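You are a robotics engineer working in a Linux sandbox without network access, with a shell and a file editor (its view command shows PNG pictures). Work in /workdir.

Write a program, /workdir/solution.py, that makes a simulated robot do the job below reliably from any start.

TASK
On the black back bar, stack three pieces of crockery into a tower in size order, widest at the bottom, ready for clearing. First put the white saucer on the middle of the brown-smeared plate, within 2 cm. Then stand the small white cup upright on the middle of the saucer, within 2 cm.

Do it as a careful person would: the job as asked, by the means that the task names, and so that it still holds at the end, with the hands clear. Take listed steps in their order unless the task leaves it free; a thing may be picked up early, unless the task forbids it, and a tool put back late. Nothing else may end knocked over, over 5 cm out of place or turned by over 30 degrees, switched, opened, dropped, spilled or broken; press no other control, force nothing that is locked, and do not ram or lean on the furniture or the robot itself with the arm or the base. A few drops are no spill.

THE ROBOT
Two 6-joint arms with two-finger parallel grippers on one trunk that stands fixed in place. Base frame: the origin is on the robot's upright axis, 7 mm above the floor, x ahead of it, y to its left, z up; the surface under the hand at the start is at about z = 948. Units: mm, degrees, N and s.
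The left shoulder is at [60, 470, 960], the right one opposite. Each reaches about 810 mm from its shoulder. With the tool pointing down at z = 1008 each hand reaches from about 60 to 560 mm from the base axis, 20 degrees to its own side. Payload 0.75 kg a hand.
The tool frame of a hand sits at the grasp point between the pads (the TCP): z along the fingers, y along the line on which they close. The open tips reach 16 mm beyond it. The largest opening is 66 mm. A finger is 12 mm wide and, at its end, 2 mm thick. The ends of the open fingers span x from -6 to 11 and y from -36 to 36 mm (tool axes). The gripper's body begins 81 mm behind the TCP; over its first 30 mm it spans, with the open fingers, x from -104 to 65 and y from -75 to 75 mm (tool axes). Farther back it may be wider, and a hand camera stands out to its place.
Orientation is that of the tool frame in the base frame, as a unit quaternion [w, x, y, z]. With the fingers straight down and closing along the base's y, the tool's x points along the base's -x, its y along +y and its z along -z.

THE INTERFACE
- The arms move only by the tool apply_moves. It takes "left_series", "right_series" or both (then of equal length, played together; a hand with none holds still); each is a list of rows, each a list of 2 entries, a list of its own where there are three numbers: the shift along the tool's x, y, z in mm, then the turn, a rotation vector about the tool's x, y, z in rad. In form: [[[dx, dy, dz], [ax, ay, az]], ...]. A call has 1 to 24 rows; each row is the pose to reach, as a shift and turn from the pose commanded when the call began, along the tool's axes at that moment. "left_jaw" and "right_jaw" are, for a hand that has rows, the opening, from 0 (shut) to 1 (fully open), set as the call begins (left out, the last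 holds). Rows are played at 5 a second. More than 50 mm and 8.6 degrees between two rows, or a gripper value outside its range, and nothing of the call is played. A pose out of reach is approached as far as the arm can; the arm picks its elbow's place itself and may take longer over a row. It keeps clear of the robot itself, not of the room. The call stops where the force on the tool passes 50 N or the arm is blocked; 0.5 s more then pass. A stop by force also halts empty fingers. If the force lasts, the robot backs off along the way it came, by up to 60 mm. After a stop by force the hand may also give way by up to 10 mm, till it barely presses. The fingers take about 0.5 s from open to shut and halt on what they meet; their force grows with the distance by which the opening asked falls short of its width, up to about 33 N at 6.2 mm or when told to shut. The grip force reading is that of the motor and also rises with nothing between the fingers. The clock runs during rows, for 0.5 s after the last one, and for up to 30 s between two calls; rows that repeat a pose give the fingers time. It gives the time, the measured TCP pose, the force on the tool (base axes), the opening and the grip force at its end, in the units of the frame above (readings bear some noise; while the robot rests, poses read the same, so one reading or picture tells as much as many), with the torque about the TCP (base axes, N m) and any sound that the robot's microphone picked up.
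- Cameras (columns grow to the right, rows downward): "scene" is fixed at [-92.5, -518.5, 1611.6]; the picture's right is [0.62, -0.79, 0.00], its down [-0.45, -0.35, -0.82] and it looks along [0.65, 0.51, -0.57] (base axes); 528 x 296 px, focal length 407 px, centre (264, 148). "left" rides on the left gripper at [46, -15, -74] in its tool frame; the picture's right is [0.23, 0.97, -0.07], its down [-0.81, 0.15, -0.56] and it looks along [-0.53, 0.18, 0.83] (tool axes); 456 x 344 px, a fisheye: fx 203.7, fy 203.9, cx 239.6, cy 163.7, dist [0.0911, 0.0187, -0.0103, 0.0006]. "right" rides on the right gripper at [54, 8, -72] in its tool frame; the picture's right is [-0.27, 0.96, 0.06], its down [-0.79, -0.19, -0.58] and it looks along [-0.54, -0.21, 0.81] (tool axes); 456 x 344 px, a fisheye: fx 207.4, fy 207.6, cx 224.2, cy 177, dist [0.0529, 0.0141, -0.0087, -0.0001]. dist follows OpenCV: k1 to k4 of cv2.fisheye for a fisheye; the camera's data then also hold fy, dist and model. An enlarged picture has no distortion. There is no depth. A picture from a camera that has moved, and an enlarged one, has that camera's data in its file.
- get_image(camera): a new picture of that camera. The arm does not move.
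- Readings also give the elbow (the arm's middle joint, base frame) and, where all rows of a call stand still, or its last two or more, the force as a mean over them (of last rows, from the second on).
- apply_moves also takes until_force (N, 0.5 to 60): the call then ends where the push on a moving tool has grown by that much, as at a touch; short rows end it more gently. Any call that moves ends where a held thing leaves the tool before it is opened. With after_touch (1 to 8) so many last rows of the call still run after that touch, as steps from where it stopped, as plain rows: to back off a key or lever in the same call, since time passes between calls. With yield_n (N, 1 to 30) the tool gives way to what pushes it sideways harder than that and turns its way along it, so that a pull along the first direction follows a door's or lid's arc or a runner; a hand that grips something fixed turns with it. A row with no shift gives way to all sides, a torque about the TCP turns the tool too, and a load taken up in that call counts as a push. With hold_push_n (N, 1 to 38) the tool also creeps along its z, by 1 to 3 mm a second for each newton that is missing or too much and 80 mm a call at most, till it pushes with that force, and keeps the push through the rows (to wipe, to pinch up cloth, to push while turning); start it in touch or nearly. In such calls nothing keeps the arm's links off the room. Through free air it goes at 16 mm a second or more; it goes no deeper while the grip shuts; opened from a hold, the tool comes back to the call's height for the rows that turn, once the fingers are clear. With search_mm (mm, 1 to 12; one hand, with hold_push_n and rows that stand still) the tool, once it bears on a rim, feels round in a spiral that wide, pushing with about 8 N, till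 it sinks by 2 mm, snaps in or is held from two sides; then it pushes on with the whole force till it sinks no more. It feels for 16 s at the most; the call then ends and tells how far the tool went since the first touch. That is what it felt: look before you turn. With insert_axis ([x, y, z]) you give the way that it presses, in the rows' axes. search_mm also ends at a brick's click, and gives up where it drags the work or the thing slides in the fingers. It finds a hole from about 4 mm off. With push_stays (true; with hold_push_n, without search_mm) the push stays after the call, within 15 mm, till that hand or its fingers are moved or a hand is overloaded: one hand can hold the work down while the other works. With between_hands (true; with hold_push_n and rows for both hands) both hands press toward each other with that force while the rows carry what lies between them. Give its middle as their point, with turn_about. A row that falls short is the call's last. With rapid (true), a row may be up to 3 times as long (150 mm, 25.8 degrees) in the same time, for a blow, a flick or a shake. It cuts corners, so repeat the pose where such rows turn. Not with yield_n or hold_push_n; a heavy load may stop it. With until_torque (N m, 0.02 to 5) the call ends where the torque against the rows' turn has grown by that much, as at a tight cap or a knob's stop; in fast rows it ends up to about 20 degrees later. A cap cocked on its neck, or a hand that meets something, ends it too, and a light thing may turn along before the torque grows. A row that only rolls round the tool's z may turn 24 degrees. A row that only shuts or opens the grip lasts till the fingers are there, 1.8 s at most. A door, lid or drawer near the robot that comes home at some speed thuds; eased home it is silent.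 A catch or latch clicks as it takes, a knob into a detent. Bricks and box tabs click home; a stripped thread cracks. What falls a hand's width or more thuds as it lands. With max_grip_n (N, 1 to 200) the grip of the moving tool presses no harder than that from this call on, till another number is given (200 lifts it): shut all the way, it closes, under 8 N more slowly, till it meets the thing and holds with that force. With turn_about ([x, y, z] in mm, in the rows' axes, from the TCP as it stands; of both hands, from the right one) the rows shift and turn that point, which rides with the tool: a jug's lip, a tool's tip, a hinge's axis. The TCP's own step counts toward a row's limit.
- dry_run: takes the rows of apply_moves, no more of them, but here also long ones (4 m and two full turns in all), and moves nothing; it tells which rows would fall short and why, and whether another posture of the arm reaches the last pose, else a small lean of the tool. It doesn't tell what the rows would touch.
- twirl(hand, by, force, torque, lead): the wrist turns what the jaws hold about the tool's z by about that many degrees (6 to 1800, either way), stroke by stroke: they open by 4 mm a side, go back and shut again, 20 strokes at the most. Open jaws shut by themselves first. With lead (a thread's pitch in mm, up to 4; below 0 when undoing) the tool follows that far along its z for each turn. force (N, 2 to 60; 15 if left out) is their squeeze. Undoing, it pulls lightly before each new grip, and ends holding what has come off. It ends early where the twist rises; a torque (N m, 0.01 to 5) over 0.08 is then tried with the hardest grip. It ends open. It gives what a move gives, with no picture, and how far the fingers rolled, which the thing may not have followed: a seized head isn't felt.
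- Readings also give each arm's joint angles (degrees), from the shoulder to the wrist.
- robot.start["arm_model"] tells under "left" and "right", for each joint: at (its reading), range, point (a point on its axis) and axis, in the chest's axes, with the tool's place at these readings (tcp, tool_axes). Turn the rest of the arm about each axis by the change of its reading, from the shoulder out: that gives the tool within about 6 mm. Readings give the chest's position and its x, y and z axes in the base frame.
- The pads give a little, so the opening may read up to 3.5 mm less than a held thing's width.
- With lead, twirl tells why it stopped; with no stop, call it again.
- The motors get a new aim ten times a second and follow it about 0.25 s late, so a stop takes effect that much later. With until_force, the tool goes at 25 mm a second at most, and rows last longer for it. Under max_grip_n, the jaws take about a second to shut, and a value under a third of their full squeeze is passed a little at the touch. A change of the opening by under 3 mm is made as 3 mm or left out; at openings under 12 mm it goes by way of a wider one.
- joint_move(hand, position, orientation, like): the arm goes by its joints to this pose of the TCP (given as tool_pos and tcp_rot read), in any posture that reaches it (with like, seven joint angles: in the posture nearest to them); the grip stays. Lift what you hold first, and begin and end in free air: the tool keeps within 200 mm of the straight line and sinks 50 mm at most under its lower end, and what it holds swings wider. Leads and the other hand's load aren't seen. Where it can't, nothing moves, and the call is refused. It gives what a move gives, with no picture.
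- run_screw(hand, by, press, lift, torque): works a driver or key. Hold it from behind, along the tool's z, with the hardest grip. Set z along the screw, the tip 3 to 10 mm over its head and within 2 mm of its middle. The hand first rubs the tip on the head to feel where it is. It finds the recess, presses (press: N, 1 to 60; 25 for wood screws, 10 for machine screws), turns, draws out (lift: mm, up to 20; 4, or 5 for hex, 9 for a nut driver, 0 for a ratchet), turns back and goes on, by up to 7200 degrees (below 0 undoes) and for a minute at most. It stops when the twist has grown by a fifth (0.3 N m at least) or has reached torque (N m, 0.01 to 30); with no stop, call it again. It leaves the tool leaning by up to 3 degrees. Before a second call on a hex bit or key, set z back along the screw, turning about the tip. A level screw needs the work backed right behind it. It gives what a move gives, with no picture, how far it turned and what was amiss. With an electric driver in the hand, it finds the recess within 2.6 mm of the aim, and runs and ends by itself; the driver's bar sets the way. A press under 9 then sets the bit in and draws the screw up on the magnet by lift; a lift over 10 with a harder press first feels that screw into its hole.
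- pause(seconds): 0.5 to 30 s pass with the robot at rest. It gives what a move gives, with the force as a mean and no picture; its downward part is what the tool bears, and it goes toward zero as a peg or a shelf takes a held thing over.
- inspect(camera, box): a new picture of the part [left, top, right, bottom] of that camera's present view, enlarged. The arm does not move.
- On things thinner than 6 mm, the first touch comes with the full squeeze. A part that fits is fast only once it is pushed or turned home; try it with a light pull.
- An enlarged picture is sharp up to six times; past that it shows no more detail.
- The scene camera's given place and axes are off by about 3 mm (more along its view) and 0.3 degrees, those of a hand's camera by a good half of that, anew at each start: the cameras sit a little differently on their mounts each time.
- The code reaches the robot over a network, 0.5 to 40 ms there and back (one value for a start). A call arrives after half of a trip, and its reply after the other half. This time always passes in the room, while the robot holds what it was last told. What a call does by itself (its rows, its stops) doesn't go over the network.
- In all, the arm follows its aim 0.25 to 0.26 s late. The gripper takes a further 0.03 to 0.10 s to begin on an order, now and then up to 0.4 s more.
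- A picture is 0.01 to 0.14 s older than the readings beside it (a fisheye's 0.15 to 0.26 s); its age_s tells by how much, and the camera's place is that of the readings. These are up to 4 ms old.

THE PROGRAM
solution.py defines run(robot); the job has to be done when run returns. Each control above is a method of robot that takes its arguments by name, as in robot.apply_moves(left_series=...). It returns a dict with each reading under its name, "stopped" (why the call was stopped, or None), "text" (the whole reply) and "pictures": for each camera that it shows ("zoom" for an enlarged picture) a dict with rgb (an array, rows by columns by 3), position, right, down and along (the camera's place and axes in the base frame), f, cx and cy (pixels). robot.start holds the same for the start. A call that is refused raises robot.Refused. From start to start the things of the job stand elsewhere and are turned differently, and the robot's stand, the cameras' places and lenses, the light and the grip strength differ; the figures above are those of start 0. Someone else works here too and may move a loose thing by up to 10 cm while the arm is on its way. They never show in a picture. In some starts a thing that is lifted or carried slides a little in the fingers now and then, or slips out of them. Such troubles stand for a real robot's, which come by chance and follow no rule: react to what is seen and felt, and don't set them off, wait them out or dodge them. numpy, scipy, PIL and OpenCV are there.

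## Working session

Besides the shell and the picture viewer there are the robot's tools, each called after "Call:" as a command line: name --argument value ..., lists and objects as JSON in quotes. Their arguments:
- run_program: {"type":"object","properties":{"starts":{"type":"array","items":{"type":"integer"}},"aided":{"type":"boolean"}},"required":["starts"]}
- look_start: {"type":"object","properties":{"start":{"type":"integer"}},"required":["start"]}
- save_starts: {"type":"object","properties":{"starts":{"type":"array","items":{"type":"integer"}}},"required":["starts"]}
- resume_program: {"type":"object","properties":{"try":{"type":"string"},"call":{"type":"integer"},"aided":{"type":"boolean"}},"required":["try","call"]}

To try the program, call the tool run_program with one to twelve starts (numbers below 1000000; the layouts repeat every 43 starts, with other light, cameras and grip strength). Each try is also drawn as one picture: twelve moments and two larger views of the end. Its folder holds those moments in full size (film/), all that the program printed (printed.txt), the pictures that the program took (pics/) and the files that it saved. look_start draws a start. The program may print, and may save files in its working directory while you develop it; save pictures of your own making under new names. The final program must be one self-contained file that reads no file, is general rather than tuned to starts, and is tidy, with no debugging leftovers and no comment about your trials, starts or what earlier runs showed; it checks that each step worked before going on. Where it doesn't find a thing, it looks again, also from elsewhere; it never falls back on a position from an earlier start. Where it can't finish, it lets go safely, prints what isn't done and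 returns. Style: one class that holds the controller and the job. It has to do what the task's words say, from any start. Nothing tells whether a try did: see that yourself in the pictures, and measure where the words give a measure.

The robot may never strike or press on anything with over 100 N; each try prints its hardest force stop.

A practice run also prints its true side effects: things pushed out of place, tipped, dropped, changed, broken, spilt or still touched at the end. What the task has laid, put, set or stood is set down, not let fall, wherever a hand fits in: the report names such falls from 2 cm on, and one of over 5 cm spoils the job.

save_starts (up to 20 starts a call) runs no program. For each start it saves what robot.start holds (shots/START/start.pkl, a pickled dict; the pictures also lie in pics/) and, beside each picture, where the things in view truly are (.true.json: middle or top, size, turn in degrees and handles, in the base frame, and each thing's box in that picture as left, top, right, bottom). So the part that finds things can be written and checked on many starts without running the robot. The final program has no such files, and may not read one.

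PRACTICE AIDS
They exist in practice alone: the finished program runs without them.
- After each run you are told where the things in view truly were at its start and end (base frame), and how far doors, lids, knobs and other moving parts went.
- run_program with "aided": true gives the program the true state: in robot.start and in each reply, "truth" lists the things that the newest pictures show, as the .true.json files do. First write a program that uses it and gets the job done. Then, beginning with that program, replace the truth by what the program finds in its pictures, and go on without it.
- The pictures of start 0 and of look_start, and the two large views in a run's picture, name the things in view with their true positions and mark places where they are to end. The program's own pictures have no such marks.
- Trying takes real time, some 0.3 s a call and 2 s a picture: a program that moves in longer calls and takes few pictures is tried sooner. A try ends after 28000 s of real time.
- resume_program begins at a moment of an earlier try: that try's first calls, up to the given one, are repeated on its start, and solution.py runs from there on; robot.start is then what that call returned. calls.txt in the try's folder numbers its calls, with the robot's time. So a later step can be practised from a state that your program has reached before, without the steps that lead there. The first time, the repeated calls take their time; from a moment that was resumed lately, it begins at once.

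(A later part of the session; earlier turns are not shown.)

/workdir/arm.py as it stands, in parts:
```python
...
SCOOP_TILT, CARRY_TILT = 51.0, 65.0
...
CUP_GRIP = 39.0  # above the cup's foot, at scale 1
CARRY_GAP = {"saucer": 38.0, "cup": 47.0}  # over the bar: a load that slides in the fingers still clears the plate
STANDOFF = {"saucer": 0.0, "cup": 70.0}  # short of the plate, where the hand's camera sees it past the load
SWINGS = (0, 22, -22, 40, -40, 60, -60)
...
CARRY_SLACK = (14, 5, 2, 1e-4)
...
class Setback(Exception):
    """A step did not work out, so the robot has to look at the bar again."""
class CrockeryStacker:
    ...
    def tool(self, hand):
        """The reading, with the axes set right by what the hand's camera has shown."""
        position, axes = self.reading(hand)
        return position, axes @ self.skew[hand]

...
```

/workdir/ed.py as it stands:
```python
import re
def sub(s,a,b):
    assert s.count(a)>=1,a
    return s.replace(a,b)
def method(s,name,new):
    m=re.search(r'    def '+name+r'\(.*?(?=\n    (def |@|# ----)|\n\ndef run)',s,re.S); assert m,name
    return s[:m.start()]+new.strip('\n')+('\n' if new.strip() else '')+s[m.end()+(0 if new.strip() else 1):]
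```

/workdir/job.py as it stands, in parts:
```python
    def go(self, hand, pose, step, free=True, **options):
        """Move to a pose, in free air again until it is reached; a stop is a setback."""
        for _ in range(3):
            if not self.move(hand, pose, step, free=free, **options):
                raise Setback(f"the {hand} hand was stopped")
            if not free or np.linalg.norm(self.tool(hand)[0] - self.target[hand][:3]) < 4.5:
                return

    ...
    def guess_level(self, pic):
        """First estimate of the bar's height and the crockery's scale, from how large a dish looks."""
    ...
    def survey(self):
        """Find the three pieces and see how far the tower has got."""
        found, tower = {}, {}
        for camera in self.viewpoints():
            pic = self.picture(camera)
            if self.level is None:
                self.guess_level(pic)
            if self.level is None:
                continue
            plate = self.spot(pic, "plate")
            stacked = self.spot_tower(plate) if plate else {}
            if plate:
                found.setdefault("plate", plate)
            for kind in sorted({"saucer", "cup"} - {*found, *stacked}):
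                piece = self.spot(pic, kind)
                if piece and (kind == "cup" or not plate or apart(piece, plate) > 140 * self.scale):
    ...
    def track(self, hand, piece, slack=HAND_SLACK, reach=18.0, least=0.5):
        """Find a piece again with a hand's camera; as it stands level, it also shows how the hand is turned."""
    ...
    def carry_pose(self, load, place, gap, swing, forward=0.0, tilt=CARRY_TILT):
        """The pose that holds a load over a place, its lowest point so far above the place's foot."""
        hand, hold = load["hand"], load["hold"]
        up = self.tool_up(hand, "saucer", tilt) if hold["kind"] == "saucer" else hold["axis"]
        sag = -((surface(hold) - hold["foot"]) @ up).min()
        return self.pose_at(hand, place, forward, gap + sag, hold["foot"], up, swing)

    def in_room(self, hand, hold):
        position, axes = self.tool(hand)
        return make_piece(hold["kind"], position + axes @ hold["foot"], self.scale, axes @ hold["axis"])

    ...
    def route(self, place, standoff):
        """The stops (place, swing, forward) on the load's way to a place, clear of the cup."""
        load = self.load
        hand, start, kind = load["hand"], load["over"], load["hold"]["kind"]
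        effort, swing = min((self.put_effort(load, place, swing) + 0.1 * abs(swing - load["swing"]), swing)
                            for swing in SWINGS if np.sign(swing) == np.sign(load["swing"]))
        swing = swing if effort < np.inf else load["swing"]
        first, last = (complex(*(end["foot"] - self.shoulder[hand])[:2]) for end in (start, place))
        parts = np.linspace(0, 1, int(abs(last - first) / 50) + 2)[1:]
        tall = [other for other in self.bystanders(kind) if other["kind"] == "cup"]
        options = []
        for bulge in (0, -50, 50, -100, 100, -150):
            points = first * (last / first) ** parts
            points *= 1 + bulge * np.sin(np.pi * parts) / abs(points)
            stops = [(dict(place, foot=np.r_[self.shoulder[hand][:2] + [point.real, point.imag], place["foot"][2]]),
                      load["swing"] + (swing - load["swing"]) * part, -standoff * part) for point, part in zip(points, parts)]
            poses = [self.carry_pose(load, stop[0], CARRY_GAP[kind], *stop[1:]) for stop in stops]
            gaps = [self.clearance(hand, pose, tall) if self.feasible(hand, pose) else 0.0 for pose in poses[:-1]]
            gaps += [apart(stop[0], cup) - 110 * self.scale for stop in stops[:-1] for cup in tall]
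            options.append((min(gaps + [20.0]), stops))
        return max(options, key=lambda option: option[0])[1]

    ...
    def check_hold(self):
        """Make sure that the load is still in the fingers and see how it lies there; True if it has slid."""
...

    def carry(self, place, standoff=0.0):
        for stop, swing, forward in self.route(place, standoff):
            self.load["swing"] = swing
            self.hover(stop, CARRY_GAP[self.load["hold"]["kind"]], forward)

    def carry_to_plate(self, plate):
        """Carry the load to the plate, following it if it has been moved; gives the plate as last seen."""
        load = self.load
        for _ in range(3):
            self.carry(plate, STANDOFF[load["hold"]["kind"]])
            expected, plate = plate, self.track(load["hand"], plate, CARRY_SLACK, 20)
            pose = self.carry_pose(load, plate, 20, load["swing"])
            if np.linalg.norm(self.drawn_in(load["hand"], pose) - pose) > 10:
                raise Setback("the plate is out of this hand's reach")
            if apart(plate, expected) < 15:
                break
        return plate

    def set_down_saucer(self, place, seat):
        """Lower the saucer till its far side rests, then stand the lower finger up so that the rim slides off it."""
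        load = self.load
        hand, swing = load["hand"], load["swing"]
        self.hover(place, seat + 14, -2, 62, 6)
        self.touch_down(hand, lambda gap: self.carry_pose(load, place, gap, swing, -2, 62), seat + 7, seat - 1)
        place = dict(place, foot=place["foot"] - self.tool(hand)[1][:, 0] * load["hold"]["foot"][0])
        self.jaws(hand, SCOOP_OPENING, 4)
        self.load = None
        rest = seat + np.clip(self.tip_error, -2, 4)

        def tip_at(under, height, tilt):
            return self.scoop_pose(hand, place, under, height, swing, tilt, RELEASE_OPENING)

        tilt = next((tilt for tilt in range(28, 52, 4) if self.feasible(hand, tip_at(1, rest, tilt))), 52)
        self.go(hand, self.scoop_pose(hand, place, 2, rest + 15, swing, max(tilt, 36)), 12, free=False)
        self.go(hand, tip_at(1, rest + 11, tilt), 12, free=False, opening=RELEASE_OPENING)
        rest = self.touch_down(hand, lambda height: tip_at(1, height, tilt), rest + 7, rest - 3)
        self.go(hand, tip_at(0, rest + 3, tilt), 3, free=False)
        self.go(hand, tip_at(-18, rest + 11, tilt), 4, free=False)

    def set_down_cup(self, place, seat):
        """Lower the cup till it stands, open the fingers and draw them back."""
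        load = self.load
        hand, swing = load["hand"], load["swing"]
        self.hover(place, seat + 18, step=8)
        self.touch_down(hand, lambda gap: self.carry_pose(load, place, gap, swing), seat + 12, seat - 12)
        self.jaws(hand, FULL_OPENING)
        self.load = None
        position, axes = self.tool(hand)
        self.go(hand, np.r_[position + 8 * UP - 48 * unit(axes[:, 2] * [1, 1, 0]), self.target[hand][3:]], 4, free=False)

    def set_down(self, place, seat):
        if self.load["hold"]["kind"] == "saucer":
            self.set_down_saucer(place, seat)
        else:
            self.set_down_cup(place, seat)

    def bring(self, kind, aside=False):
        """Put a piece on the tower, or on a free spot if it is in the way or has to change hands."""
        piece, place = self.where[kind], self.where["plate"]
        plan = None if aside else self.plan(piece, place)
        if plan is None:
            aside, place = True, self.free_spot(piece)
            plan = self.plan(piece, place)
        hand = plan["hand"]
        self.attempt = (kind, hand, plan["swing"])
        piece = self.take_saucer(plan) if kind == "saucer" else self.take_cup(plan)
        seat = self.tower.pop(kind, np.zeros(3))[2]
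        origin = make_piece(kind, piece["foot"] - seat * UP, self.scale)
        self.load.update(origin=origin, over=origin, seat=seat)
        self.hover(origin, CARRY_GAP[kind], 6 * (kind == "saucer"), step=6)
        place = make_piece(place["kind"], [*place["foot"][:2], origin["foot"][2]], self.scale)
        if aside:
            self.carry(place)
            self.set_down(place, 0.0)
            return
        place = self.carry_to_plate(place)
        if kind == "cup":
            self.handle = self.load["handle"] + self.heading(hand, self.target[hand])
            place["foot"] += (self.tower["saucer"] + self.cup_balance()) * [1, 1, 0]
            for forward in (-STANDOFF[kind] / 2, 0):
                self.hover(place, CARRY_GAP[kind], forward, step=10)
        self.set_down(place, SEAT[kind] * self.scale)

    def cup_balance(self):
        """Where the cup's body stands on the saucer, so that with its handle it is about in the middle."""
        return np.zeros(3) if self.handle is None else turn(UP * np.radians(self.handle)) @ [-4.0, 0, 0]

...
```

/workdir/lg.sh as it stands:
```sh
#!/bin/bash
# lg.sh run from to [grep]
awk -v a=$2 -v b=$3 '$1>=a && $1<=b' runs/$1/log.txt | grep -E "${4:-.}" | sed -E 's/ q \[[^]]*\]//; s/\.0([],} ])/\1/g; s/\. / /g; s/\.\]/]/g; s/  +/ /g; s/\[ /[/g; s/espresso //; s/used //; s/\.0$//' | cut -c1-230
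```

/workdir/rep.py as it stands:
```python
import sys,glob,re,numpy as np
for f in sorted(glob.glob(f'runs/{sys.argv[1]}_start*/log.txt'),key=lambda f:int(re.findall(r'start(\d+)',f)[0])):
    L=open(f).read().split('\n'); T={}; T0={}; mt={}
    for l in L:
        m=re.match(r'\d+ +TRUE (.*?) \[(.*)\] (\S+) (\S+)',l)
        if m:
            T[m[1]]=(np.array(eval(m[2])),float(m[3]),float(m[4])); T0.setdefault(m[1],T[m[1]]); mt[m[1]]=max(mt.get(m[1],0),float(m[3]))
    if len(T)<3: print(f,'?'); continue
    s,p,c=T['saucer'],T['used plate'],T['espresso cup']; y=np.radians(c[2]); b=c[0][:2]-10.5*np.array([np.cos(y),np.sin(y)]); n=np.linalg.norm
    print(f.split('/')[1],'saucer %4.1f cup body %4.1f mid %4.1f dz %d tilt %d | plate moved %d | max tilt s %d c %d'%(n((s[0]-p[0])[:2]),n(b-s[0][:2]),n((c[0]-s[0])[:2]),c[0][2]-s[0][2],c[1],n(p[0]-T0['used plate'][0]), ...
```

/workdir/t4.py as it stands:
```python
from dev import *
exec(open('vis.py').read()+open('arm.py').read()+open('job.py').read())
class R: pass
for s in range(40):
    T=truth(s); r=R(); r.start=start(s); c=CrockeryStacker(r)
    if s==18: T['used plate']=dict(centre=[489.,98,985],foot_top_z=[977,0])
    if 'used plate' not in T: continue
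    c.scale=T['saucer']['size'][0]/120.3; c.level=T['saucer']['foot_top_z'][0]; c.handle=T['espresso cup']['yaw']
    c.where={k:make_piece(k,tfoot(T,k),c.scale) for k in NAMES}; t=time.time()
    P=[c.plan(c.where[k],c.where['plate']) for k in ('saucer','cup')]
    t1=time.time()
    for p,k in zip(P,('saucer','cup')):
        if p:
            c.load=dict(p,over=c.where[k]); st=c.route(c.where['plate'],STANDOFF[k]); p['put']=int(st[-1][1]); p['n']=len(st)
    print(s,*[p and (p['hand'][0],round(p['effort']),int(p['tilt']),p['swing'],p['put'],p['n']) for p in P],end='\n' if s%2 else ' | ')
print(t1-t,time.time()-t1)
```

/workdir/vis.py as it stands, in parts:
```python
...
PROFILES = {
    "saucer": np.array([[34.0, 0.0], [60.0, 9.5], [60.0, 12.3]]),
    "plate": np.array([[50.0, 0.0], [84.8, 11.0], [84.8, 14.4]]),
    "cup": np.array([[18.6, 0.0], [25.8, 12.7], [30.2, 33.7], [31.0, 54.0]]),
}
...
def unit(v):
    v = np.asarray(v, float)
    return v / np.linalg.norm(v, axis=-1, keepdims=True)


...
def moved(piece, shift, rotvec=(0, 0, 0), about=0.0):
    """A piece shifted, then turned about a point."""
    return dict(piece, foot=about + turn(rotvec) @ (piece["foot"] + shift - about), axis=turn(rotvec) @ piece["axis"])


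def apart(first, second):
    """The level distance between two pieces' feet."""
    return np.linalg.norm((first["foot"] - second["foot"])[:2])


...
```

View /workdir/pics/m.png

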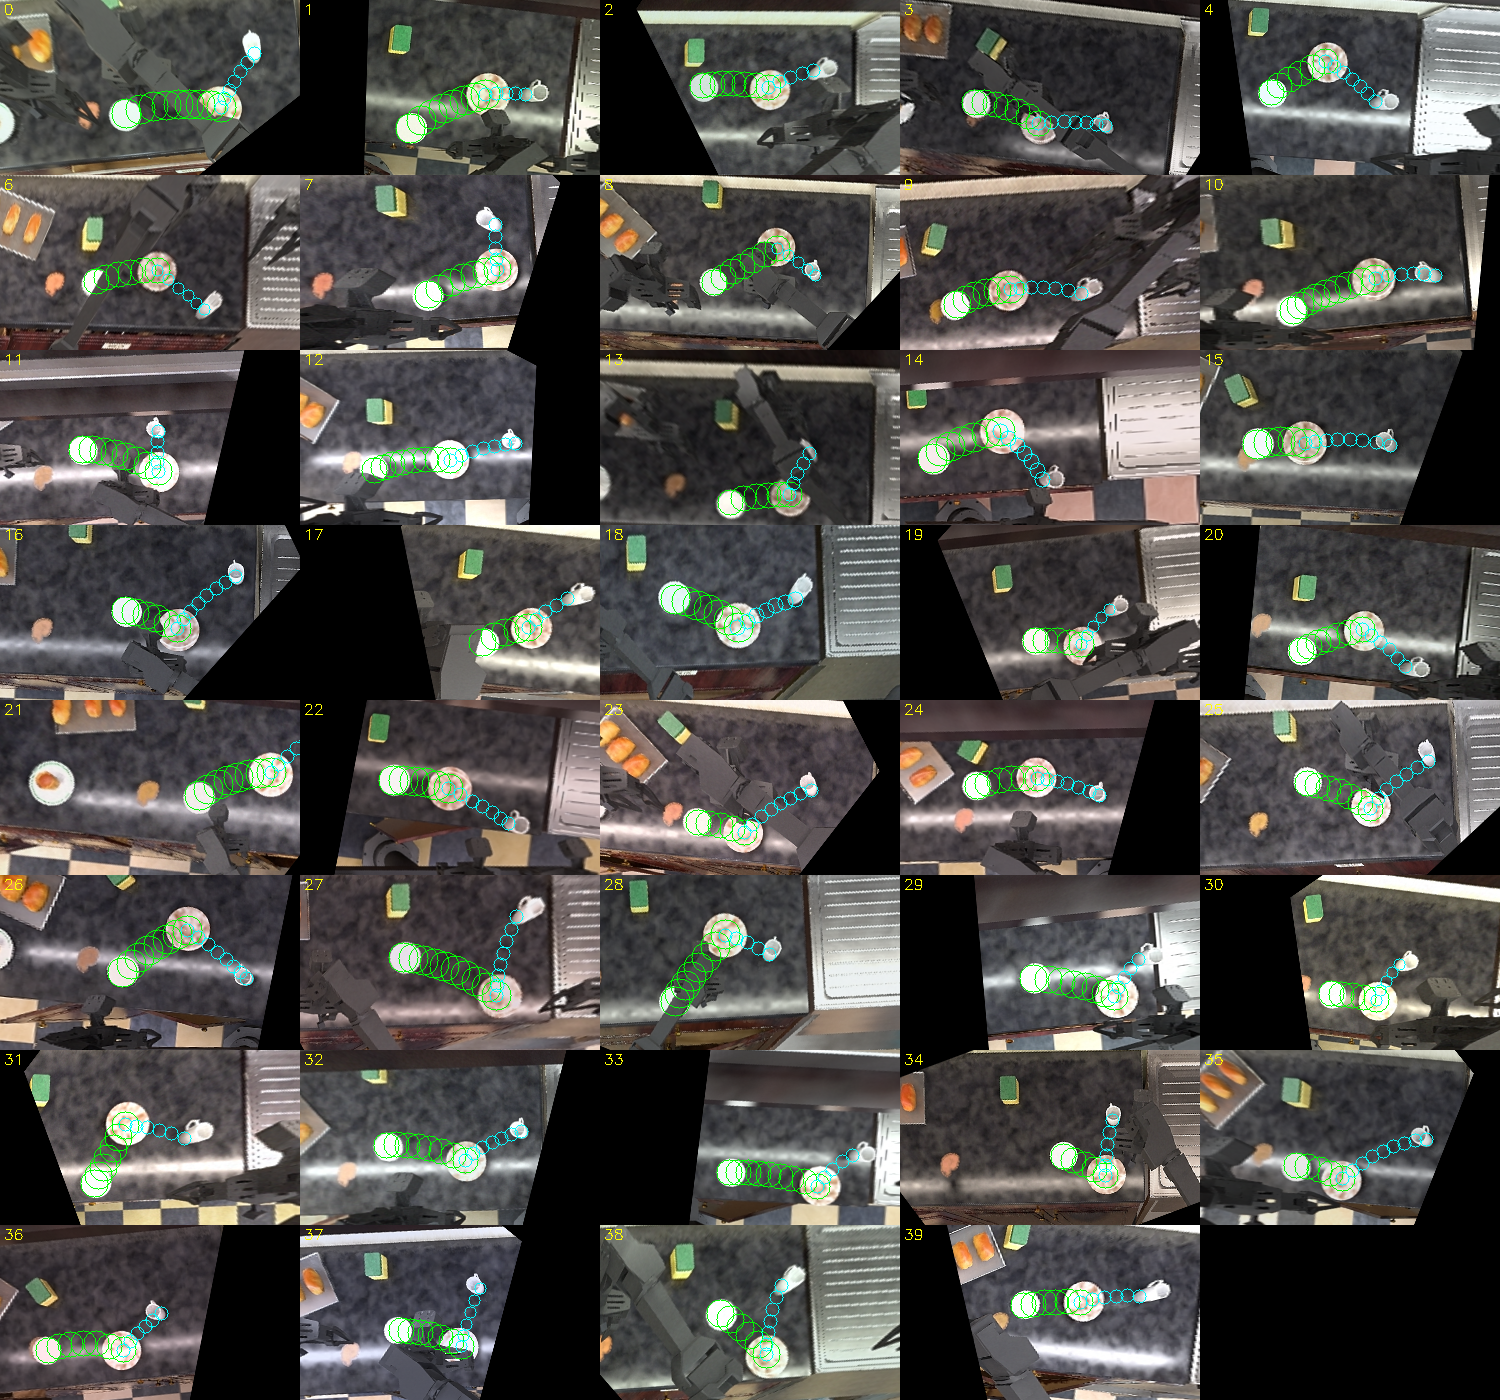

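```bash
cd /workdir && for r in 010 011 012; do python3 rep.py $r | cut -c1-260; done; ./lg.sh 012_start10 20 70 'TRUE saucer|hold|PRINT| mv'
```

```text
010_start0 saucer  3.6 cup body  8.1 mid 16.5 dz 28 tilt 0 | plate moved 0 | max tilt s 18 c 3 [-3.  2.] [ 8. -2.] ['6565 PRINT setback: the cup has been moved']
010_start1 saucer 12.8 cup body  4.6 mid  6.0 dz 28 tilt 0 | plate moved 0 | max tilt s 19 c 2 [10.  8.] [-4. -1.] []
010_start3 saucer  1.4 cup body  3.8 mid  7.0 dz 25 tilt 0 | plate moved 0 | max tilt s 28 c 3 [1. 1.] [-3. -2.] ['3636 PRINT setback: the plate is not where it w', '103103 PRINT setback: the cup has been moved']
010_start4 saucer  9.2 cup body  7.9 mid 13.0 dz 26 tilt 0 | plate moved 1 | max tilt s 17 c 2 [ 9. -2.] [-4.  7.] []
010_start5 saucer  6.4 cup body 187.9 mid 194.7 dz 14 tilt 0 | plate moved 4 | max tilt s 17 c 0 [5. 4.] [  85. -168.] ['1818 PRINT setback: the saucer has been moved', '4848 PRINT setback: the plate is not where it w', '7171 PRINT setback: the saucer is not i
010_start7 saucer 120.5 cup body 81.9 mid 90.8 dz 16 tilt 0 | plate moved 0 | max tilt s 21 c 0 [114.  39.] [ 75. -34.] ['3838 PRINT setback: the plate is not where it w', '5656 PRINT setback: cannot see the saucer', '7474 PRINT setback: cannot see the saucer'
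010_start9 saucer  5.0 cup body  7.5 mid 13.2 dz 26 tilt 0 | plate moved 5 | max tilt s 26 c 2 [-3.  4.] [ 4. -7.] ['3333 PRINT setback: the plate is not where it w', '5656 PRINT setback: the saucer is not in the fi']
010_start10 saucer 131.7 cup body 132.6 mid 128.5 dz 29 tilt 2 | plate moved 273 | max tilt s 25 c 11 [-47. 123.] [  43. -125.] []
010_start15 saucer  3.2 cup body  6.9 mid  7.1 dz 28 tilt 0 | plate moved 0 | max tilt s 19 c 18 [ 3. -1.] [-5.  4.] []
010_start24 saucer  8.1 cup body  7.2 mid  8.5 dz 25 tilt 0 | plate moved 0 | max tilt s 19 c 2 [ 7. -4.] [-4.  6.] []
010_start26 saucer 60.4 cup body 352.7 mid 343.7 dz 8 tilt 0 | plate moved 0 | max tilt s 27 c 0 [60.  7.] [-255. -243.] ['4545 PRINT setback: the plate is not where it w', '6666 PRINT setback: cannot see the saucer', '8686 PRINT setback: cannot see the saucer
010_start31 saucer 114.3 cup body 123.4 mid 121.0 dz 20 tilt 0 | plate moved 0 | max tilt s 26 c 2 [ 96. -62.] [-103.   68.] []
011_start5 saucer 12.1 cup body  4.8 mid  5.8 dz 29 tilt 0 | plate moved 133 | max tilt s 27 c 3 [11.  5.] [-5. -1.] ['88 the plate is not where it was.', '121 the left hand was stopped.']
011_start6 saucer 13.0 cup body 68.2 mid 64.8 dz 21 tilt 15 | plate moved 66 | max tilt s 18 c 15 [ 1. 13.] [-20. -65.] ['73 the cup has been moved.', '84 the cup is not where it was.', '97 the cup is not where it was.', '179 cannot see the cup.', '223 cannot 
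011_start7 saucer  5.1 cup body 279.0 mid 289.5 dz 14 tilt 0 | plate moved 1 | max tilt s 18 c 0 [-5. -1.] [274.  55.] ['70 the cup has been moved.', '75 no hand can bring the cup to the plate.', '79 no hand can bring the cup to the plate.', '83 no hand can br
011_start8 saucer  6.4 cup body  5.6 mid  5.0 dz 25 tilt 0 | plate moved 0 | max tilt s 17 c 2 [ 5. -4.] [-5.  2.] []
011_start9 saucer  5.1 cup body  5.7 mid  6.0 dz 26 tilt 0 | plate moved 0 | max tilt s 18 c 2 [ 1. -5.] [-4. -4.] []
011_start10 saucer 11.2 cup body 314.2 mid 319.5 dz 9 tilt 78 | plate moved 110 | max tilt s 18 c 78 [ -5. -10.] [   8. -314.] ['87 the plate is not where it was.', '150 cannot see the cup.', '196 cannot see the cup.', '238 cannot see the cup.', '280 cannot se
011_start11 saucer 317.2 cup body 318.0 mid 317.0 dz 26 tilt 0 | plate moved 0 | max tilt s 0 c 5 [ 87. 305.] [ -85. -306.] ['92 the cup has been moved.', '452452 PRINT Not done: the saucer is not seen on', '452452 PRINT Not done: the cup is not seen on th']
011_start12 saucer 307.4 cup body 573.3 mid 573.8 dz 18 tilt 0 | plate moved 0 | max tilt s 0 c 0 [-38. 305.] [ 106. -563.] ['48 cannot see the plate and the saucer.', '86 cannot see the plate and the saucer.', '127 cannot see the plate and the saucer.', '169 
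011_start13 saucer  6.4 cup body  6.8 mid  6.0 dz 25 tilt 0 | plate moved 2 | max tilt s 18 c 2 [5. 4.] [-2. -6.] []
011_start14 saucer  7.3 cup body  5.5 mid 12.4 dz 29 tilt 0 | plate moved 0 | max tilt s 18 c 3 [ 7. -2.] [ 2. -5.] []
011_start26 saucer 18.4 cup body 288.4 mid 280.2 dz 13 tilt 0 | plate moved 0 | max tilt s 17 c 0 [-14. -12.] [-181. -224.] ['277277 PRINT Not done: the saucer is not seen on', '277277 PRINT Not done: the cup is not seen on th']
011_start31 saucer  5.0 cup body  2.3 mid 12.8 dz 27 tilt 0 | plate moved 0 | max tilt s 18 c 3 [5. 0.] [2. 1.] []
012_start5 saucer  1.0 cup body  4.0 mid 11.7 dz 29 tilt 0 | plate moved 0 | max tilt s 18 c 6 [0. 1.] [0. 4.] []
012_start6 saucer 10.3 cup body  5.0 mid 13.9 dz 24 tilt 0 | plate moved 2 | max tilt s 17 c 6 [-5.  9.] [2. 5.] []
012_start7 saucer  7.0 cup body  1.3 mid  9.2 dz 28 tilt 0 | plate moved 0 | max tilt s 18 c 3 [-7.  0.] [-1. -1.] ['80 the cup has been moved.']
012_start10 saucer 234.8 cup body 450.5 mid 450.4 dz 41 tilt 0 | plate moved 0 | max tilt s 31 c 0 [-152.  179.] [ 165. -419.] ['41 the left hand was stopped.', '97 cannot see the saucer.', '149 cannot see the saucer.', '199199 PRINT Not done: the saucer is no
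012_start11 saucer  5.8 cup body  1.1 mid  9.5 dz 26 tilt 0 | plate moved 0 | max tilt s 19 c 3 [ 3. -5.] [-1.  0.] []
012_start12 saucer  7.6 cup body  3.3 mid  7.2 dz 25 tilt 0 | plate moved 3 | max tilt s 17 c 15 [3. 7.] [-3. -2.] []
012_start16 saucer  3.0 cup body  0.7 mid 10.8 dz 28 tilt 0 | plate moved 0 | max tilt s 18 c 4 [-3.  0.] [ 1. -0.] []
012_start17 saucer 10.0 cup body  2.8 mid 10.4 dz 26 tilt 0 | plate moved 1 | max tilt s 18 c 13 [10.  1.] [ 1. -3.] ['70 the cup has been moved.']
012_start18 saucer  8.2 cup body  0.3 mid 10.2 dz 29 tilt 0 | plate moved 1 | max tilt s 17 c 4 [-2. -8.] [-0. -0.] ['15 the saucer has been moved.']
012_start19 saucer 10.8 cup body  1.4 mid  9.2 dz 25 tilt 0 | plate moved 1 | max tilt s 27 c 2 [ 6. -9.] [-1.  0.] ['78 the cup has been moved.']
012_start20 saucer  7.1 cup body  3.6 mid  8.1 dz 26 tilt 0 | plate moved 0 | max tilt s 17 c 17 [-5.  5.] [-3.  2.] []
012_start26 saucer  2.0 cup body  3.4 mid 11.2 dz 29 tilt 0 | plate moved 0 | max tilt s 18 c 3 [2. 0.] [-2.  2.] []
20 mv l [335 349 947 51 -90 -40] e [-1.6 0.5 1.1] F [-9 10 12] w 22.3
21 mv l [336 348 945 51 -90 -40] e [-1.7 1.3 3 ] F [-12 13 19] w 22.1
22 mv l [337 346 951 51 -90 -40] e [-1.9 -0.5 0.2] F [-1 1 -9] w 22.3
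23 mv l [341 340 950 51 -90 -40] e [-0.8 -0.2 -1.6] F [-16 3 4] w 22.3
24 TRUE saucer [360, 278, 930] 0 166
24 mv l [344 335 951 51 -90 -40] e [-0.6 -1 -0.8] F [-12 1 0] w 22.3
25 TRUE saucer [361, 274, 930] 0 166
25 mv l [347 330 951 51 -90 -40] e [-1.8 -1.1 -1.8] F [-12 3 -0] w 22.3
26 TRUE saucer [363, 269, 933] 6 165
27 TRUE saucer [362, 270, 941] 18 164
27 mv l [347 329 969 58 -90 -40] e [0.1 -0.7 1 ] F [9 -1 -3] w 3
28 TRUE saucer [360, 269, 970] 12 164
28 mv l [346 332 994 65 -90 -40] e [-0.7 -2.3 -1.6] F [12 -0 -5] w 3
29 hold [-0 -1.6 64 ] [0.06 -0.97 -0.25] 0.93 
30 TRUE saucer [371, 245, 971] 12 163
30 mv l [360 308 995 65 -90 -38] e [-3.5 -1.8 -2.6] F [-12 3 -1] w 3
31 TRUE saucer [375, 245, 972] 12 164
31 mv l [360 308 995 65 -90 -38] e [0.3 -1 -1.6] F [-8 -0 -0] w 3
32 hold [0.1 -1.2 64.4] [0.06 -0.97 -0.24] 0.98 
33 TRUE saucer [392, 215, 974] 12 163
33 mv l [376 276 996 65 -90 -36] e [0.8 0.7 -0.2] F [-12 4 -0] w 3
34 hold [-0 -1.3 65.2] [0.06 -0.97 -0.24] 1 
35 TRUE saucer [406, 179, 975] 12 162
35 mv l [392 242 996 65 -90 -33] e [0.6 -0.5 0.1] F [-12 2 -0] w 3
36 hold [0.3 -1.1 64.3] [0.06 -0.97 -0.24] 1 
37 TRUE saucer [420, 139, 972] 12 161
37 mv l [409 202 996 65 -90 -31] e [-1.8 -0.5 -2.9] F [-12 6 -0] w 3
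38 hold [-0.1 -1 63.5] [0.06 -0.97 -0.23] 0.93 
39 TRUE saucer [438, 96, 952] 31 165
39 mv l [424 159 996 65 -90 -29] e [0.8 0.6 -1.6] F [-12 6 -1] w 2.8
40 hold [13.5 14.5 65.7] [-0.02 -1 0.03] 0.64 SLID
41 TRUE saucer [438, 105, 926] 0 168
41 mv l [437 159 1022 65 -90 -29] e [1.4 0.2 1.6] F [1 -2 0] w 0
41 PRINT Looking again: the left hand was stopped.
42 TRUE saucer [425, 108, 911] 29 168
42 mv l [270 470 1130 0 0 0] e [-1.5 0.5 4.4] F [-7 -3 -10] w 66
44 TRUE saucer [424, 108, 910] 27 168
45 TRUE saucer [423, 109, 910] 29 168
46 TRUE saucer [422, 109, 911] 27 168
47 TRUE saucer [421, 109, 910] 28 168
48 TRUE saucer [414, 110, 910] 27 168
48 mv l [242 365 1130 0 0 0] e [-1.4 1.2 0.7] F [2 -1 6] w 66
49 TRUE saucer [407, 112, 909] 27 168
49 mv r [165 -288 1130 0 0 0] e [-3.4 2.2 -1.2] F [-1 0 -3] w 66
51 TRUE saucer [406, 112, 910] 29 168
52 TRUE saucer [405, 113, 910] 30 168
53 TRUE saucer [404, 113, 911] 29 168
54 TRUE saucer [397, 114, 910] 31 168
54 mv l [165 288 1130 0 0 0] e [-2.5 0.4 1.4] F [-2 8 -10] w 66
55 TRUE saucer [390, 116, 911] 31 168
55 mv r [242 -365 1130 0 0 0] e [-1.6 1.7 -1.9] F [6 5 9] w 66
57 TRUE saucer [389, 116, 911] 29 168
58 TRUE saucer [388, 116, 910] 29 168
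59 TRUE saucer [380, 118, 910] 28 168
59 mv l [60 260 1130 0 0 0] e [0.1 -2.6 -0.5] F [0 8 -8] w 66
60 TRUE saucer [373, 119, 910] 29 168
60 mv r [270 -470 1130 0 0 0] e [-2.1 1.7 -1 ] F [2 2 -6] w 66
62 TRUE saucer [373, 119, 911] 28 168
63 TRUE saucer [372, 120, 910] 28 168
64 TRUE saucer [371, 120, 911] 30 168
65 TRUE saucer [361, 122, 911] 28 168
65 mv l [270 470 1130 0 0 0] e [-3.4 0 6.3] F [7 -1 5] w 66
66 TRUE saucer [351, 124, 910] 28 168
66 mv r [60 -260 1130 0 0 0] e [0.3 6 -1.3] F [2 -3 -4] w 66
67 TRUE saucer [345, 125, 911] 29 168
67 mv l [500 470 1124 55 0 0] e [0.9 6.1 1.2] F [-12 -2 -6] w 66
68 TRUE saucer [345, 125, 911] 28 168
69 TRUE saucer [344, 126, 911] 29 168
70 TRUE saucer [338, 127, 910] 30 168
70 mv l [459 284 1124 55 0 0] e [-0.9 2.3 8.1] F [10 -2 0] w 66
```

```bash
cd /workdir && cp job.py job_v3.py && cp arm.py arm_v3.py && python3 - <<'E'
from ed import *
a=open('arm.py').read()
a=sub(a,'''CARRY_GAP = {"saucer": 38.0, "cup": 47.0}  # over the bar: a load that slides in the fingers still clears the plate
''','''LOW_GAP = {"saucer": 19.0, "cup": 28.0}  # under a load over the bare bar
HIGH_GAP = {"saucer": 30.0, "cup": 46.0}  # the same near the plate
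''')
open('arm.py','w').write(a)
s=open('job.py').read()
s=method(s,'hover','''
    def room_to_plate(self, piece):
        """How far a piece is from touching the plate, seen from above."""
        return apart(piece, self.where["plate"]) - (PROFILES["plate"][-1, 0] + PROFILES[piece["kind"]][-1, 0]) * self.scale

    def hover(self, place, gap=None, forward=0.0, tilt=CARRY_TILT, step=16.0):
        """Bring the load over a place, by default no higher than it needs to be, and answer a slide in the fingers."""
        load = self.load
        hand, kind = load["hand"], load["hold"]["kind"]
        if gap is None:
            ahead = unit(self.tool(hand)[1][:, 2] * [1, 1, 0])
            gap = (LOW_GAP if self.room_to_plate(moved(dict(place, kind=kind), forward * ahead)) > 55 else HIGH_GAP)[kind]
        for _ in range(3):
            hold = load["hold"]
            self.go(hand, self.carry_pose(load, place, gap, load["swing"], forward, tilt), step)
            load["over"] = place
            if not self.check_hold():
                return
            if kind == "saucer" and self.room_to_plate(self.in_room(hand, load["hold"])) > 8:
                load["hold"] = hold
                self.release_saucer(place, 0.0)
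                raise Setback("the saucer slid in the fingers and was put down for a new grip")
''')
s=method(s,'carry','''
    def carry(self, place, standoff=0.0):
        for stop, swing, forward in self.route(place, standoff):
            self.load["swing"] = swing
            self.hover(stop, forward=forward)
''')
s=sub(s,'def set_down_saucer(','def release_saucer(')
s=sub(s,'''        self.hover(place, seat + 14, -2, 62, 6)
''','')
s=sub(s,'def set_down_cup(','def release_cup(')
s=sub(s,'''        self.hover(place, seat + 18, step=8)
''','')
s=method(s,'set_down','''
    def set_down(self, place, seat):
        if self.load["hold"]["kind"] == "saucer":
            self.hover(place, seat + 14, -2, 62, 6)
            self.release_saucer(place, seat)
        else:
            self.hover(place, seat + 18, step=8)
            self.release_cup(place, seat)
''')
s=sub(s,'self.hover(origin, CARRY_GAP[kind], 6 * (kind == "saucer"), step=6)','self.hover(origin, forward=6 * (kind == "saucer"), step=6)')
s=sub(s,'CARRY_GAP','HIGH_GAP')
s=sub(s,'abs(last - first) / 50','abs(last - first) / 38')
s=sub(s,'''            if self.level is None:
                self.guess_level(pic)
''','''            if not self.gauged and not found:
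                self.guess_level(pic)
''')
open('job.py','w').write(s)
E
cat vis.py arm.py job.py dbg.py > solution.py; python3 -c "import solution"; python3 t4.py | tail -5
```

```text
32 ('l', 0, 65, 0, 0, 9) ('r', 2, 50, 0, 0, 7) | 33 ('l', 0, 65, 0, 0, 10) ('r', 19, 50, 0, 0, 5)
34 ('l', 0, 65, 0, 0, 5) ('r', 2, 50, 0, 0, 6) | 35 ('l', 2, 65, 0, 0, 6) ('r', 18, 50, 0, 0, 10)
36 ('l', 32, 65, -40, -22, 8) ('r', 3, 55, 0, 0, 6) | 37 ('l', 0, 65, 0, 0, 7) ('r', 2, 50, 0, 0, 7)
38 ('l', 0, 65, 0, 0, 7) ('r', 5, 55, 0, 0, 8) | 39 ('l', 1, 65, 0, 0, 7) ('r', 2, 50, 0, 0, 7)
0.26592588424682617 0.10674262046813965
```

```bash
cd /workdir && python3 - <<'E'
from ed import *
s=open('job.py').read()
s=sub(s,'''            expected, plate = plate, self.track(load["hand"], plate, CARRY_SLACK, 20)
''','''            expected, plate = plate, self.track(load["hand"], plate, CARRY_SLACK, 20)
            self.where["plate"] = plate
''')
s=sub(s,'''            place["foot"] += (self.tower["saucer"] + self.cup_balance()) * [1, 1, 0]
''','''            place = moved(place, (self.tower["saucer"] + self.cup_balance()) * [1, 1, 0])
''')
open('job.py','w').write(s)
E
cat vis.py arm.py job.py dbg.py > solution.py; python3 -c "import solution"
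```

```text
(no output)
```

Call:
run_program --starts '[10,43,44,45,46,47,51,52,56,57,58,67]' --aided true

```text
start 10: the program ran to its end; ended at 136 s after 123 calls; force stops 0; side effects: none; picture: runs/013_start10/film.png
truly, at the start (base frame, mm): saucer middle [360.0, 278.0, 930.0], turned 167.0 degrees; used plate top [486.0, -52.0, 931.0], turned 74.0 degrees; espresso cup middle [509.0, -288.0, 951.0], turned 23.0 degrees; used plate middle [486.0, -52.0, 931.0], turned -106.0 degrees; roll drawer middle [420.0, 110.0, 785.0], slid to 61.0 (shut 0.0, open 362.0)
truly, at the end (base frame, mm): saucer middle [489.0, -52.0, 937.0], turned 158.0 degrees; used plate top [486.0, -52.0, 931.0], turned 74.0 degrees; espresso cup middle [502.0, -42.0, 965.0], turned 46.0 degrees; chicken pie middle [402.0, 810.0, 949.0], turned 5.0 degrees; pie plate middle [402.0, 810.0, 931.0], turned 5.0 degrees; used plate middle [486.0, -52.0, 931.0], turned -106.0 degrees
truly, parts that move: roll drawer slides from 0 (shut) to 362 (open) mm: 61 at the start, 61 to 61 on the way, 61 at the end

start 43: the program ran to its end; ended at 945 s after 885 calls; force stops 0; side effects: none; picture: runs/013_start43/film.png
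truly, at the start (base frame, mm): saucer middle [447.0, 145.0, 955.0], turned -34.0 degrees; used plate top [470.0, -234.0, 956.0], turned -35.0 degrees; espresso cup middle [696.0, -368.0, 976.0], turned 10.0 degrees; used plate middle [470.0, -234.0, 956.0], turned 145.0 degrees; chicken pie middle [420.0, 675.0, 975.0], turned 5.0 degrees; pie plate middle [420.0, 675.0, 956.0], turned 5.0 degrees; roll drawer middle [434.0, -49.0, 805.0], slid to 67.3 (shut 0.0, open 374.0)
truly, at the end (base frame, mm): saucer middle [512.0, -5.0, 955.0], turned -60.0 degrees; used plate top [470.0, -234.0, 956.0], turned -35.0 degrees; espresso cup middle [696.0, -368.0, 976.0], turned 10.0 degrees; used plate middle [470.0, -234.0, 956.0], turned 145.0 degrees
truly, parts that move: roll drawer slides from 0 (shut) to 374 (open) mm: 67.3 at the start, 67.3 to 67.3 on the way, 67.3 at the end
Looking again: the plate is not where it was.
Looking again: the plate is not where it was.
Looking again: the plate is not where it was.
Looking again: the plate is not where it was.
Looking again: the plate is not where it was.
Looking again: the saucer slid in the fingers and was put down for a new grip.
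Looking again: the plate is not where it was.
Looking again: the plate is not where it was.
Looking again: the plate is not where it was.
Looking again: the saucer has been moved.
Looking again: the saucer is not in the fingers.
Not done: the saucer is not seen on the middle of the plate.
Not done: the cup is not seen on the middle of the saucer.

start 44: the program ran to its end; ended at 493 s after 416 calls; force stops 0; side effects: none; picture: runs/013_start44/film.png
truly, at the start (base frame, mm): saucer middle [388.0, 208.0, 934.0], turned 130.0 degrees; used plate top [521.0, -93.0, 935.0], turned 47.0 degrees; espresso cup middle [532.0, -253.0, 955.0], turned -10.0 degrees; used plate middle [521.0, -93.0, 935.0], turned -133.0 degrees; roll drawer middle [498.0, 100.0, 787.0], slid to 0.0 (shut 0.0, open 366.0)
truly, at the end (base frame, mm): saucer middle [519.0, -96.0, 941.0], turned 125.0 degrees; used plate top [521.0, -93.0, 935.0], turned 47.0 degrees; espresso cup middle [528.0, -95.0, 969.0], turned 4.0 degrees
truly, parts that move: roll drawer slides from 0 (shut) to 366 (open) mm: 0 at the start, 0 to 0 on the way, 0 at the end
Looking again: the plate is not where it was.
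Looking again: the saucer slid in the fingers and was put down for a new grip.
Looking again: the saucer slid in the fingers and was put down for a new grip.
Looking again: the plate is not where it was.
Looking again: the saucer slid in the fingers and was put down for a new grip.

start 45: the program ran to its end; ended at 159 s after 133 calls; force stops 0; side effects: none; picture: runs/013_start45/film.png
truly, at the start (base frame, mm): saucer middle [559.0, 239.0, 869.0], turned 153.0 degrees; used plate top [550.0, -22.0, 870.0], turned 26.0 degrees; espresso cup middle [626.0, -205.0, 888.0], turned 4.0 degrees; chicken pie middle [369.0, 761.0, 887.0], turned 0.0 degrees; pie plate middle [369.0, 761.0, 870.0], turned 0.0 degrees; used plate middle [550.0, -22.0, 870.0], turned -154.0 degrees; sausage roll middle [672.0, 715.0, 883.0], turned -3.0 degrees; microwave time dial middle [391.0, 1107.0, 1013.0], turned to -0.0 degrees (shut 0.0, open 330.0); savoury tray middle [672.0, 715.0, 869.0], turned -3.0 degrees; sausage roll middle [667.0, 626.0, 883.0], turned -3.0 degrees; microwave start button middle [400.0, 1086.0, 911.0], slid to -0.0 (shut 0.0, open 2.0); sausage roll middle [676.0, 803.0, 883.0], turned -3.0 degrees; roll drawer middle [380.0, 110.0, 734.0], slid to 0.0 (shut 0.0, open 337.0); microwave stop button middle [400.0, 1128.0, 911.0], slid to -0.0 (shut 0.0, open 2.0)
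truly, at the end (base frame, mm): saucer middle [552.0, -26.0, 876.0], turned 132.0 degrees; used plate top [549.0, -21.0, 870.0], turned 26.0 degrees; espresso cup middle [559.0, -21.0, 901.0], turned 23.0 degrees
truly, parts that move: microwave time dial turns from 0 (shut) to 330 (open) degrees: -0 at the start, -0 to -0 on the way, -0 at the end; microwave start button slides from 0 (shut) to 2 (open) mm: -0 at the start, -0 to -0 on the way, -0 at the end; roll drawer slides from 0 (shut) to 337 (open) mm: 0 at the start, 0 to 0 on the way, 0 at the end; microwave stop button slides from 0 (shut) to 2 (open) mm: -0 at the start, -0 to -0 on the way, -0 at the end
Looking again: the cup is not where it was.

start 46: the program ran to its end; ended at 143 s after 126 calls; force stops 0; side effects: none; picture: runs/013_start46/film.png
truly, at the start (base frame, mm): saucer middle [492.0, 354.0, 851.0], turned 147.0 degrees; used plate top [408.0, 95.0, 851.0], turned 80.0 degrees; espresso cup middle [406.0, -174.0, 869.0], turned -12.0 degrees; used plate middle [408.0, 95.0, 852.0], turned -100.0 degrees; roll drawer middle [427.0, 56.0, 718.0], slid to 0.0 (shut 0.0, open 332.0)
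truly, at the end (base frame, mm): saucer middle [405.0, 105.0, 857.0], turned 107.0 degrees; used plate top [408.0, 95.0, 851.0], turned 80.0 degrees; espresso cup middle [412.0, 106.0, 882.0], turned 7.0 degrees
truly, parts that move: roll drawer slides from 0 (shut) to 332 (open) mm: 0 at the start, 0 to 0 on the way, 0 at the end

start 47: the program ran to its end; ended at 277 s after 218 calls; force stops 0; side effects: none; picture: runs/013_start47/film.png
truly, at the start (base frame, mm): saucer middle [531.0, 366.0, 867.0], turned 59.0 degrees; used plate top [655.0, 149.0, 868.0], turned 81.0 degrees; espresso cup middle [503.0, -49.0, 886.0], turned 8.0 degrees
truly, at the end (base frame, mm): saucer middle [658.0, 148.0, 873.0], turned 33.0 degrees; used plate top [655.0, 149.0, 868.0], turned 81.0 degrees; espresso cup middle [665.0, 150.0, 899.0], turned 27.0 degrees
truly, parts that move: roll drawer slides from 0 (shut) to 340 (open) mm: 0 at the start, 0 to 0 on the way, 0 at the end
Looking again: the saucer slid in the fingers and was put down for a new grip.
Looking again: the saucer slid in the fingers and was put down for a new grip.
Looking again: the cup has been moved.

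start 51: the program ran to its end; ended at 153 s after 128 calls; force stops 0; side effects: none; picture: runs/013_start51/film.png
truly, at the start (base frame, mm): saucer middle [469.0, 191.0, 836.0], turned 105.0 degrees; used plate top [607.0, -60.0, 836.0], turned 68.0 degrees; espresso cup middle [507.0, -215.0, 854.0], turned -15.0 degrees; roll drawer middle [375.0, 46.0, 705.0], slid to 47.4 (shut 0.0, open 325.0); used plate middle [607.0, -60.0, 836.0], turned -112.0 degrees
truly, at the end (base frame, mm): saucer middle [602.0, -54.0, 842.0], turned 95.0 degrees; used plate top [607.0, -60.0, 836.0], turned 68.0 degrees; espresso cup middle [609.0, -53.0, 867.0], turned -1.0 degrees
truly, parts that move: roll drawer slides from 0 (shut) to 325 (open) mm: 47.4 at the start, 47.4 to 47.4 on the way, 47.4 at the end
Looking again: the cup has been moved.

start 52: the program ran to its end; ended at 138 s after 125 calls; force stops 0; side effects: none; picture: runs/013_start52/film.png
truly, at the start (base frame, mm): saucer middle [384.0, 420.0, 884.0], turned -22.0 degrees; used plate top [443.0, 208.0, 885.0], turned -164.0 degrees; espresso cup middle [437.0, -74.0, 904.0], turned 21.0 degrees; used plate middle [443.0, 208.0, 885.0], turned 16.0 degrees; sponge middle [642.0, 510.0, 894.0]; sausage roll middle [595.0, 650.0, 898.0], turned 12.0 degrees; chicken pie middle [333.0, 809.0, 903.0], turned -11.0 degrees; sausage roll middle [578.0, 731.0, 898.0], turned 12.0 degrees; savoury tray middle [578.0, 731.0, 884.0], turned 12.0 degrees; pie plate middle [333.0, 809.0, 885.0], turned -11.0 degrees
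truly, at the end (base frame, mm): saucer middle [443.0, 204.0, 891.0], turned -9.0 degrees; used plate top [442.0, 207.0, 885.0], turned -164.0 degrees; espresso cup middle [451.0, 205.0, 917.0], turned 24.0 degrees; used plate middle [442.0, 207.0, 885.0], turned 16.0 degrees; chicken pie middle [333.0, 809.0, 903.0], turned -11.0 degrees; pie plate middle [333.0, 809.0, 885.0], turned -11.0 degrees; sausage roll middle [595.0, 650.0, 898.0], turned 12.0 degrees; sponge middle [642.0, 510.0, 894.0]
truly, parts that move: roll drawer slides from 0 (shut) to 342 (open) mm: 0 at the start, 0 to 0 on the way, 0 at the end

start 56: the program ran to its end; ended at 163 s after 139 calls; force stops 0; side effects: none; picture: runs/013_start56/film.png
truly, at the start (base frame, mm): saucer middle [292.0, 129.0, 853.0], turned -130.0 degrees; used plate top [324.0, -109.0, 854.0], turned -8.0 degrees; espresso cup middle [497.0, -187.0, 872.0], turned 17.0 degrees; used plate middle [324.0, -109.0, 854.0], turned 172.0 degrees; roll drawer middle [375.0, 55.0, 720.0], slid to 0.0 (shut 0.0, open 331.0); sponge middle [649.0, 143.0, 862.0]
truly, at the end (base frame, mm): saucer middle [324.0, -107.0, 859.0], turned -143.0 degrees; used plate top [323.0, -110.0, 854.0], turned -8.0 degrees; espresso cup middle [333.0, -103.0, 884.0], turned 33.0 degrees; chicken pie middle [378.0, 690.0, 870.0], turned -5.0 degrees; pie plate middle [378.0, 690.0, 854.0], turned -5.0 degrees
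truly, parts that move: roll drawer slides from 0 (shut) to 331 (open) mm: 0 at the start, 0 to 0 on the way, 0 at the end
Looking again: the cup has been moved.

start 57: the program ran to its end; ended at 1622 s after 1366 calls; force stops 0; side effects: none; picture: runs/013_start57/film.png
truly, at the start (base frame, mm): saucer middle [468.0, 522.0, 982.0], turned 61.0 degrees; used plate top [573.0, 250.0, 983.0], turned -101.0 degrees; espresso cup middle [394.0, 76.0, 1003.0], turned -15.0 degrees; used plate middle [573.0, 250.0, 983.0], turned 79.0 degrees; roll drawer middle [471.0, 383.0, 830.0], slid to 53.1 (shut 0.0, open 379.0)
truly, at the end (base frame, mm): saucer middle [449.0, 544.0, 982.0], turned 115.0 degrees; used plate top [573.0, 250.0, 983.0], turned -101.0 degrees; espresso cup middle [394.0, 76.0, 1003.0], turned -15.0 degrees; roll drawer middle [471.0, 383.0, 830.0], slid to 53.1 (shut 0.0, open 379.0); spare till roll middle [470.0, 480.0, 815.0], turned 3.0 degrees; spare till roll middle [475.0, 394.0, 815.0], turned 3.0 degrees; spare till roll middle [465.0, 566.0, 815.0], turned 3.0 degrees; used plate middle [573.0, 250.0, 983.0], turned 79.0 degrees; spare till roll middle [460.0, 652.0, 815.0], turned 3.0 degrees
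truly, parts that move: roll drawer slides from 0 (shut) to 379 (open) mm: 53.1 at the start, 53.1 to 53.1 on the way, 53.1 at the end
Looking again: the plate is not where it was.
Looking again: the plate is not where it was.
Looking again: the saucer is not where it was.
Looking again: the saucer slid in the fingers and was put down for a new grip.
Looking again: the plate is not where it was.
Looking again: the plate is not where it was.
Looking again: the plate is not where it was.
Looking again: the saucer slid in the fingers and was put down for a new grip.
Looking again: the saucer slid in the fingers and was put down for a new grip.
Looking again: the plate is not where it was.
Looking again: the plate is not where it was.
Looking again: the saucer slid in the fingers and was put down for a new grip.
Not done: the saucer is not seen on the middle of the plate.
Not done: the cup is not seen on the middle of the saucer.

start 58: the program ran to its end; ended at 141 s after 116 calls; force stops 0; side effects: none; picture: runs/013_start58/film.png
truly, at the start (base frame, mm): saucer middle [524.0, 419.0, 946.0], turned -12.0 degrees; used plate top [526.0, 230.0, 947.0], turned -106.0 degrees; espresso cup middle [530.0, -114.0, 967.0], turned -19.0 degrees; used plate middle [526.0, 230.0, 947.0], turned 74.0 degrees; roll drawer middle [433.0, 127.0, 797.0], slid to 31.7 (shut 0.0, open 371.0)
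truly, at the end (base frame, mm): saucer middle [531.0, 227.0, 953.0], turned -35.0 degrees; used plate top [526.0, 230.0, 947.0], turned -106.0 degrees; espresso cup middle [541.0, 229.0, 981.0], turned 3.0 degrees; used plate middle [526.0, 230.0, 947.0], turned 74.0 degrees
truly, parts that move: roll drawer slides from 0 (shut) to 371 (open) mm: 31.7 at the start, 31.7 to 31.7 on the way, 31.7 at the end

start 67: the program ran to its end; ended at 166 s after 134 calls; force stops 0; side effects: none; picture: runs/013_start67/film.png
truly, at the start (base frame, mm): saucer middle [555.0, 341.0, 855.0], turned 110.0 degrees; used plate top [588.0, 102.0, 856.0], turned 172.0 degrees; espresso cup middle [526.0, -152.0, 874.0], turned -15.0 degrees; used plate middle [588.0, 102.0, 856.0], turned -8.0 degrees; roll drawer middle [436.0, 89.0, 721.0], slid to 0.0 (shut 0.0, open 335.0)
truly, at the end (base frame, mm): saucer middle [590.0, 103.0, 862.0], turned 89.0 degrees; used plate top [586.0, 104.0, 856.0], turned 172.0 degrees; espresso cup middle [598.0, 105.0, 887.0], turned 1.0 degrees
truly, parts that move: roll drawer slides from 0 (shut) to 335 (open) mm: 0 at the start, 0 to 0 on the way, 0 at the end
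Looking again: the saucer has been moved.
```

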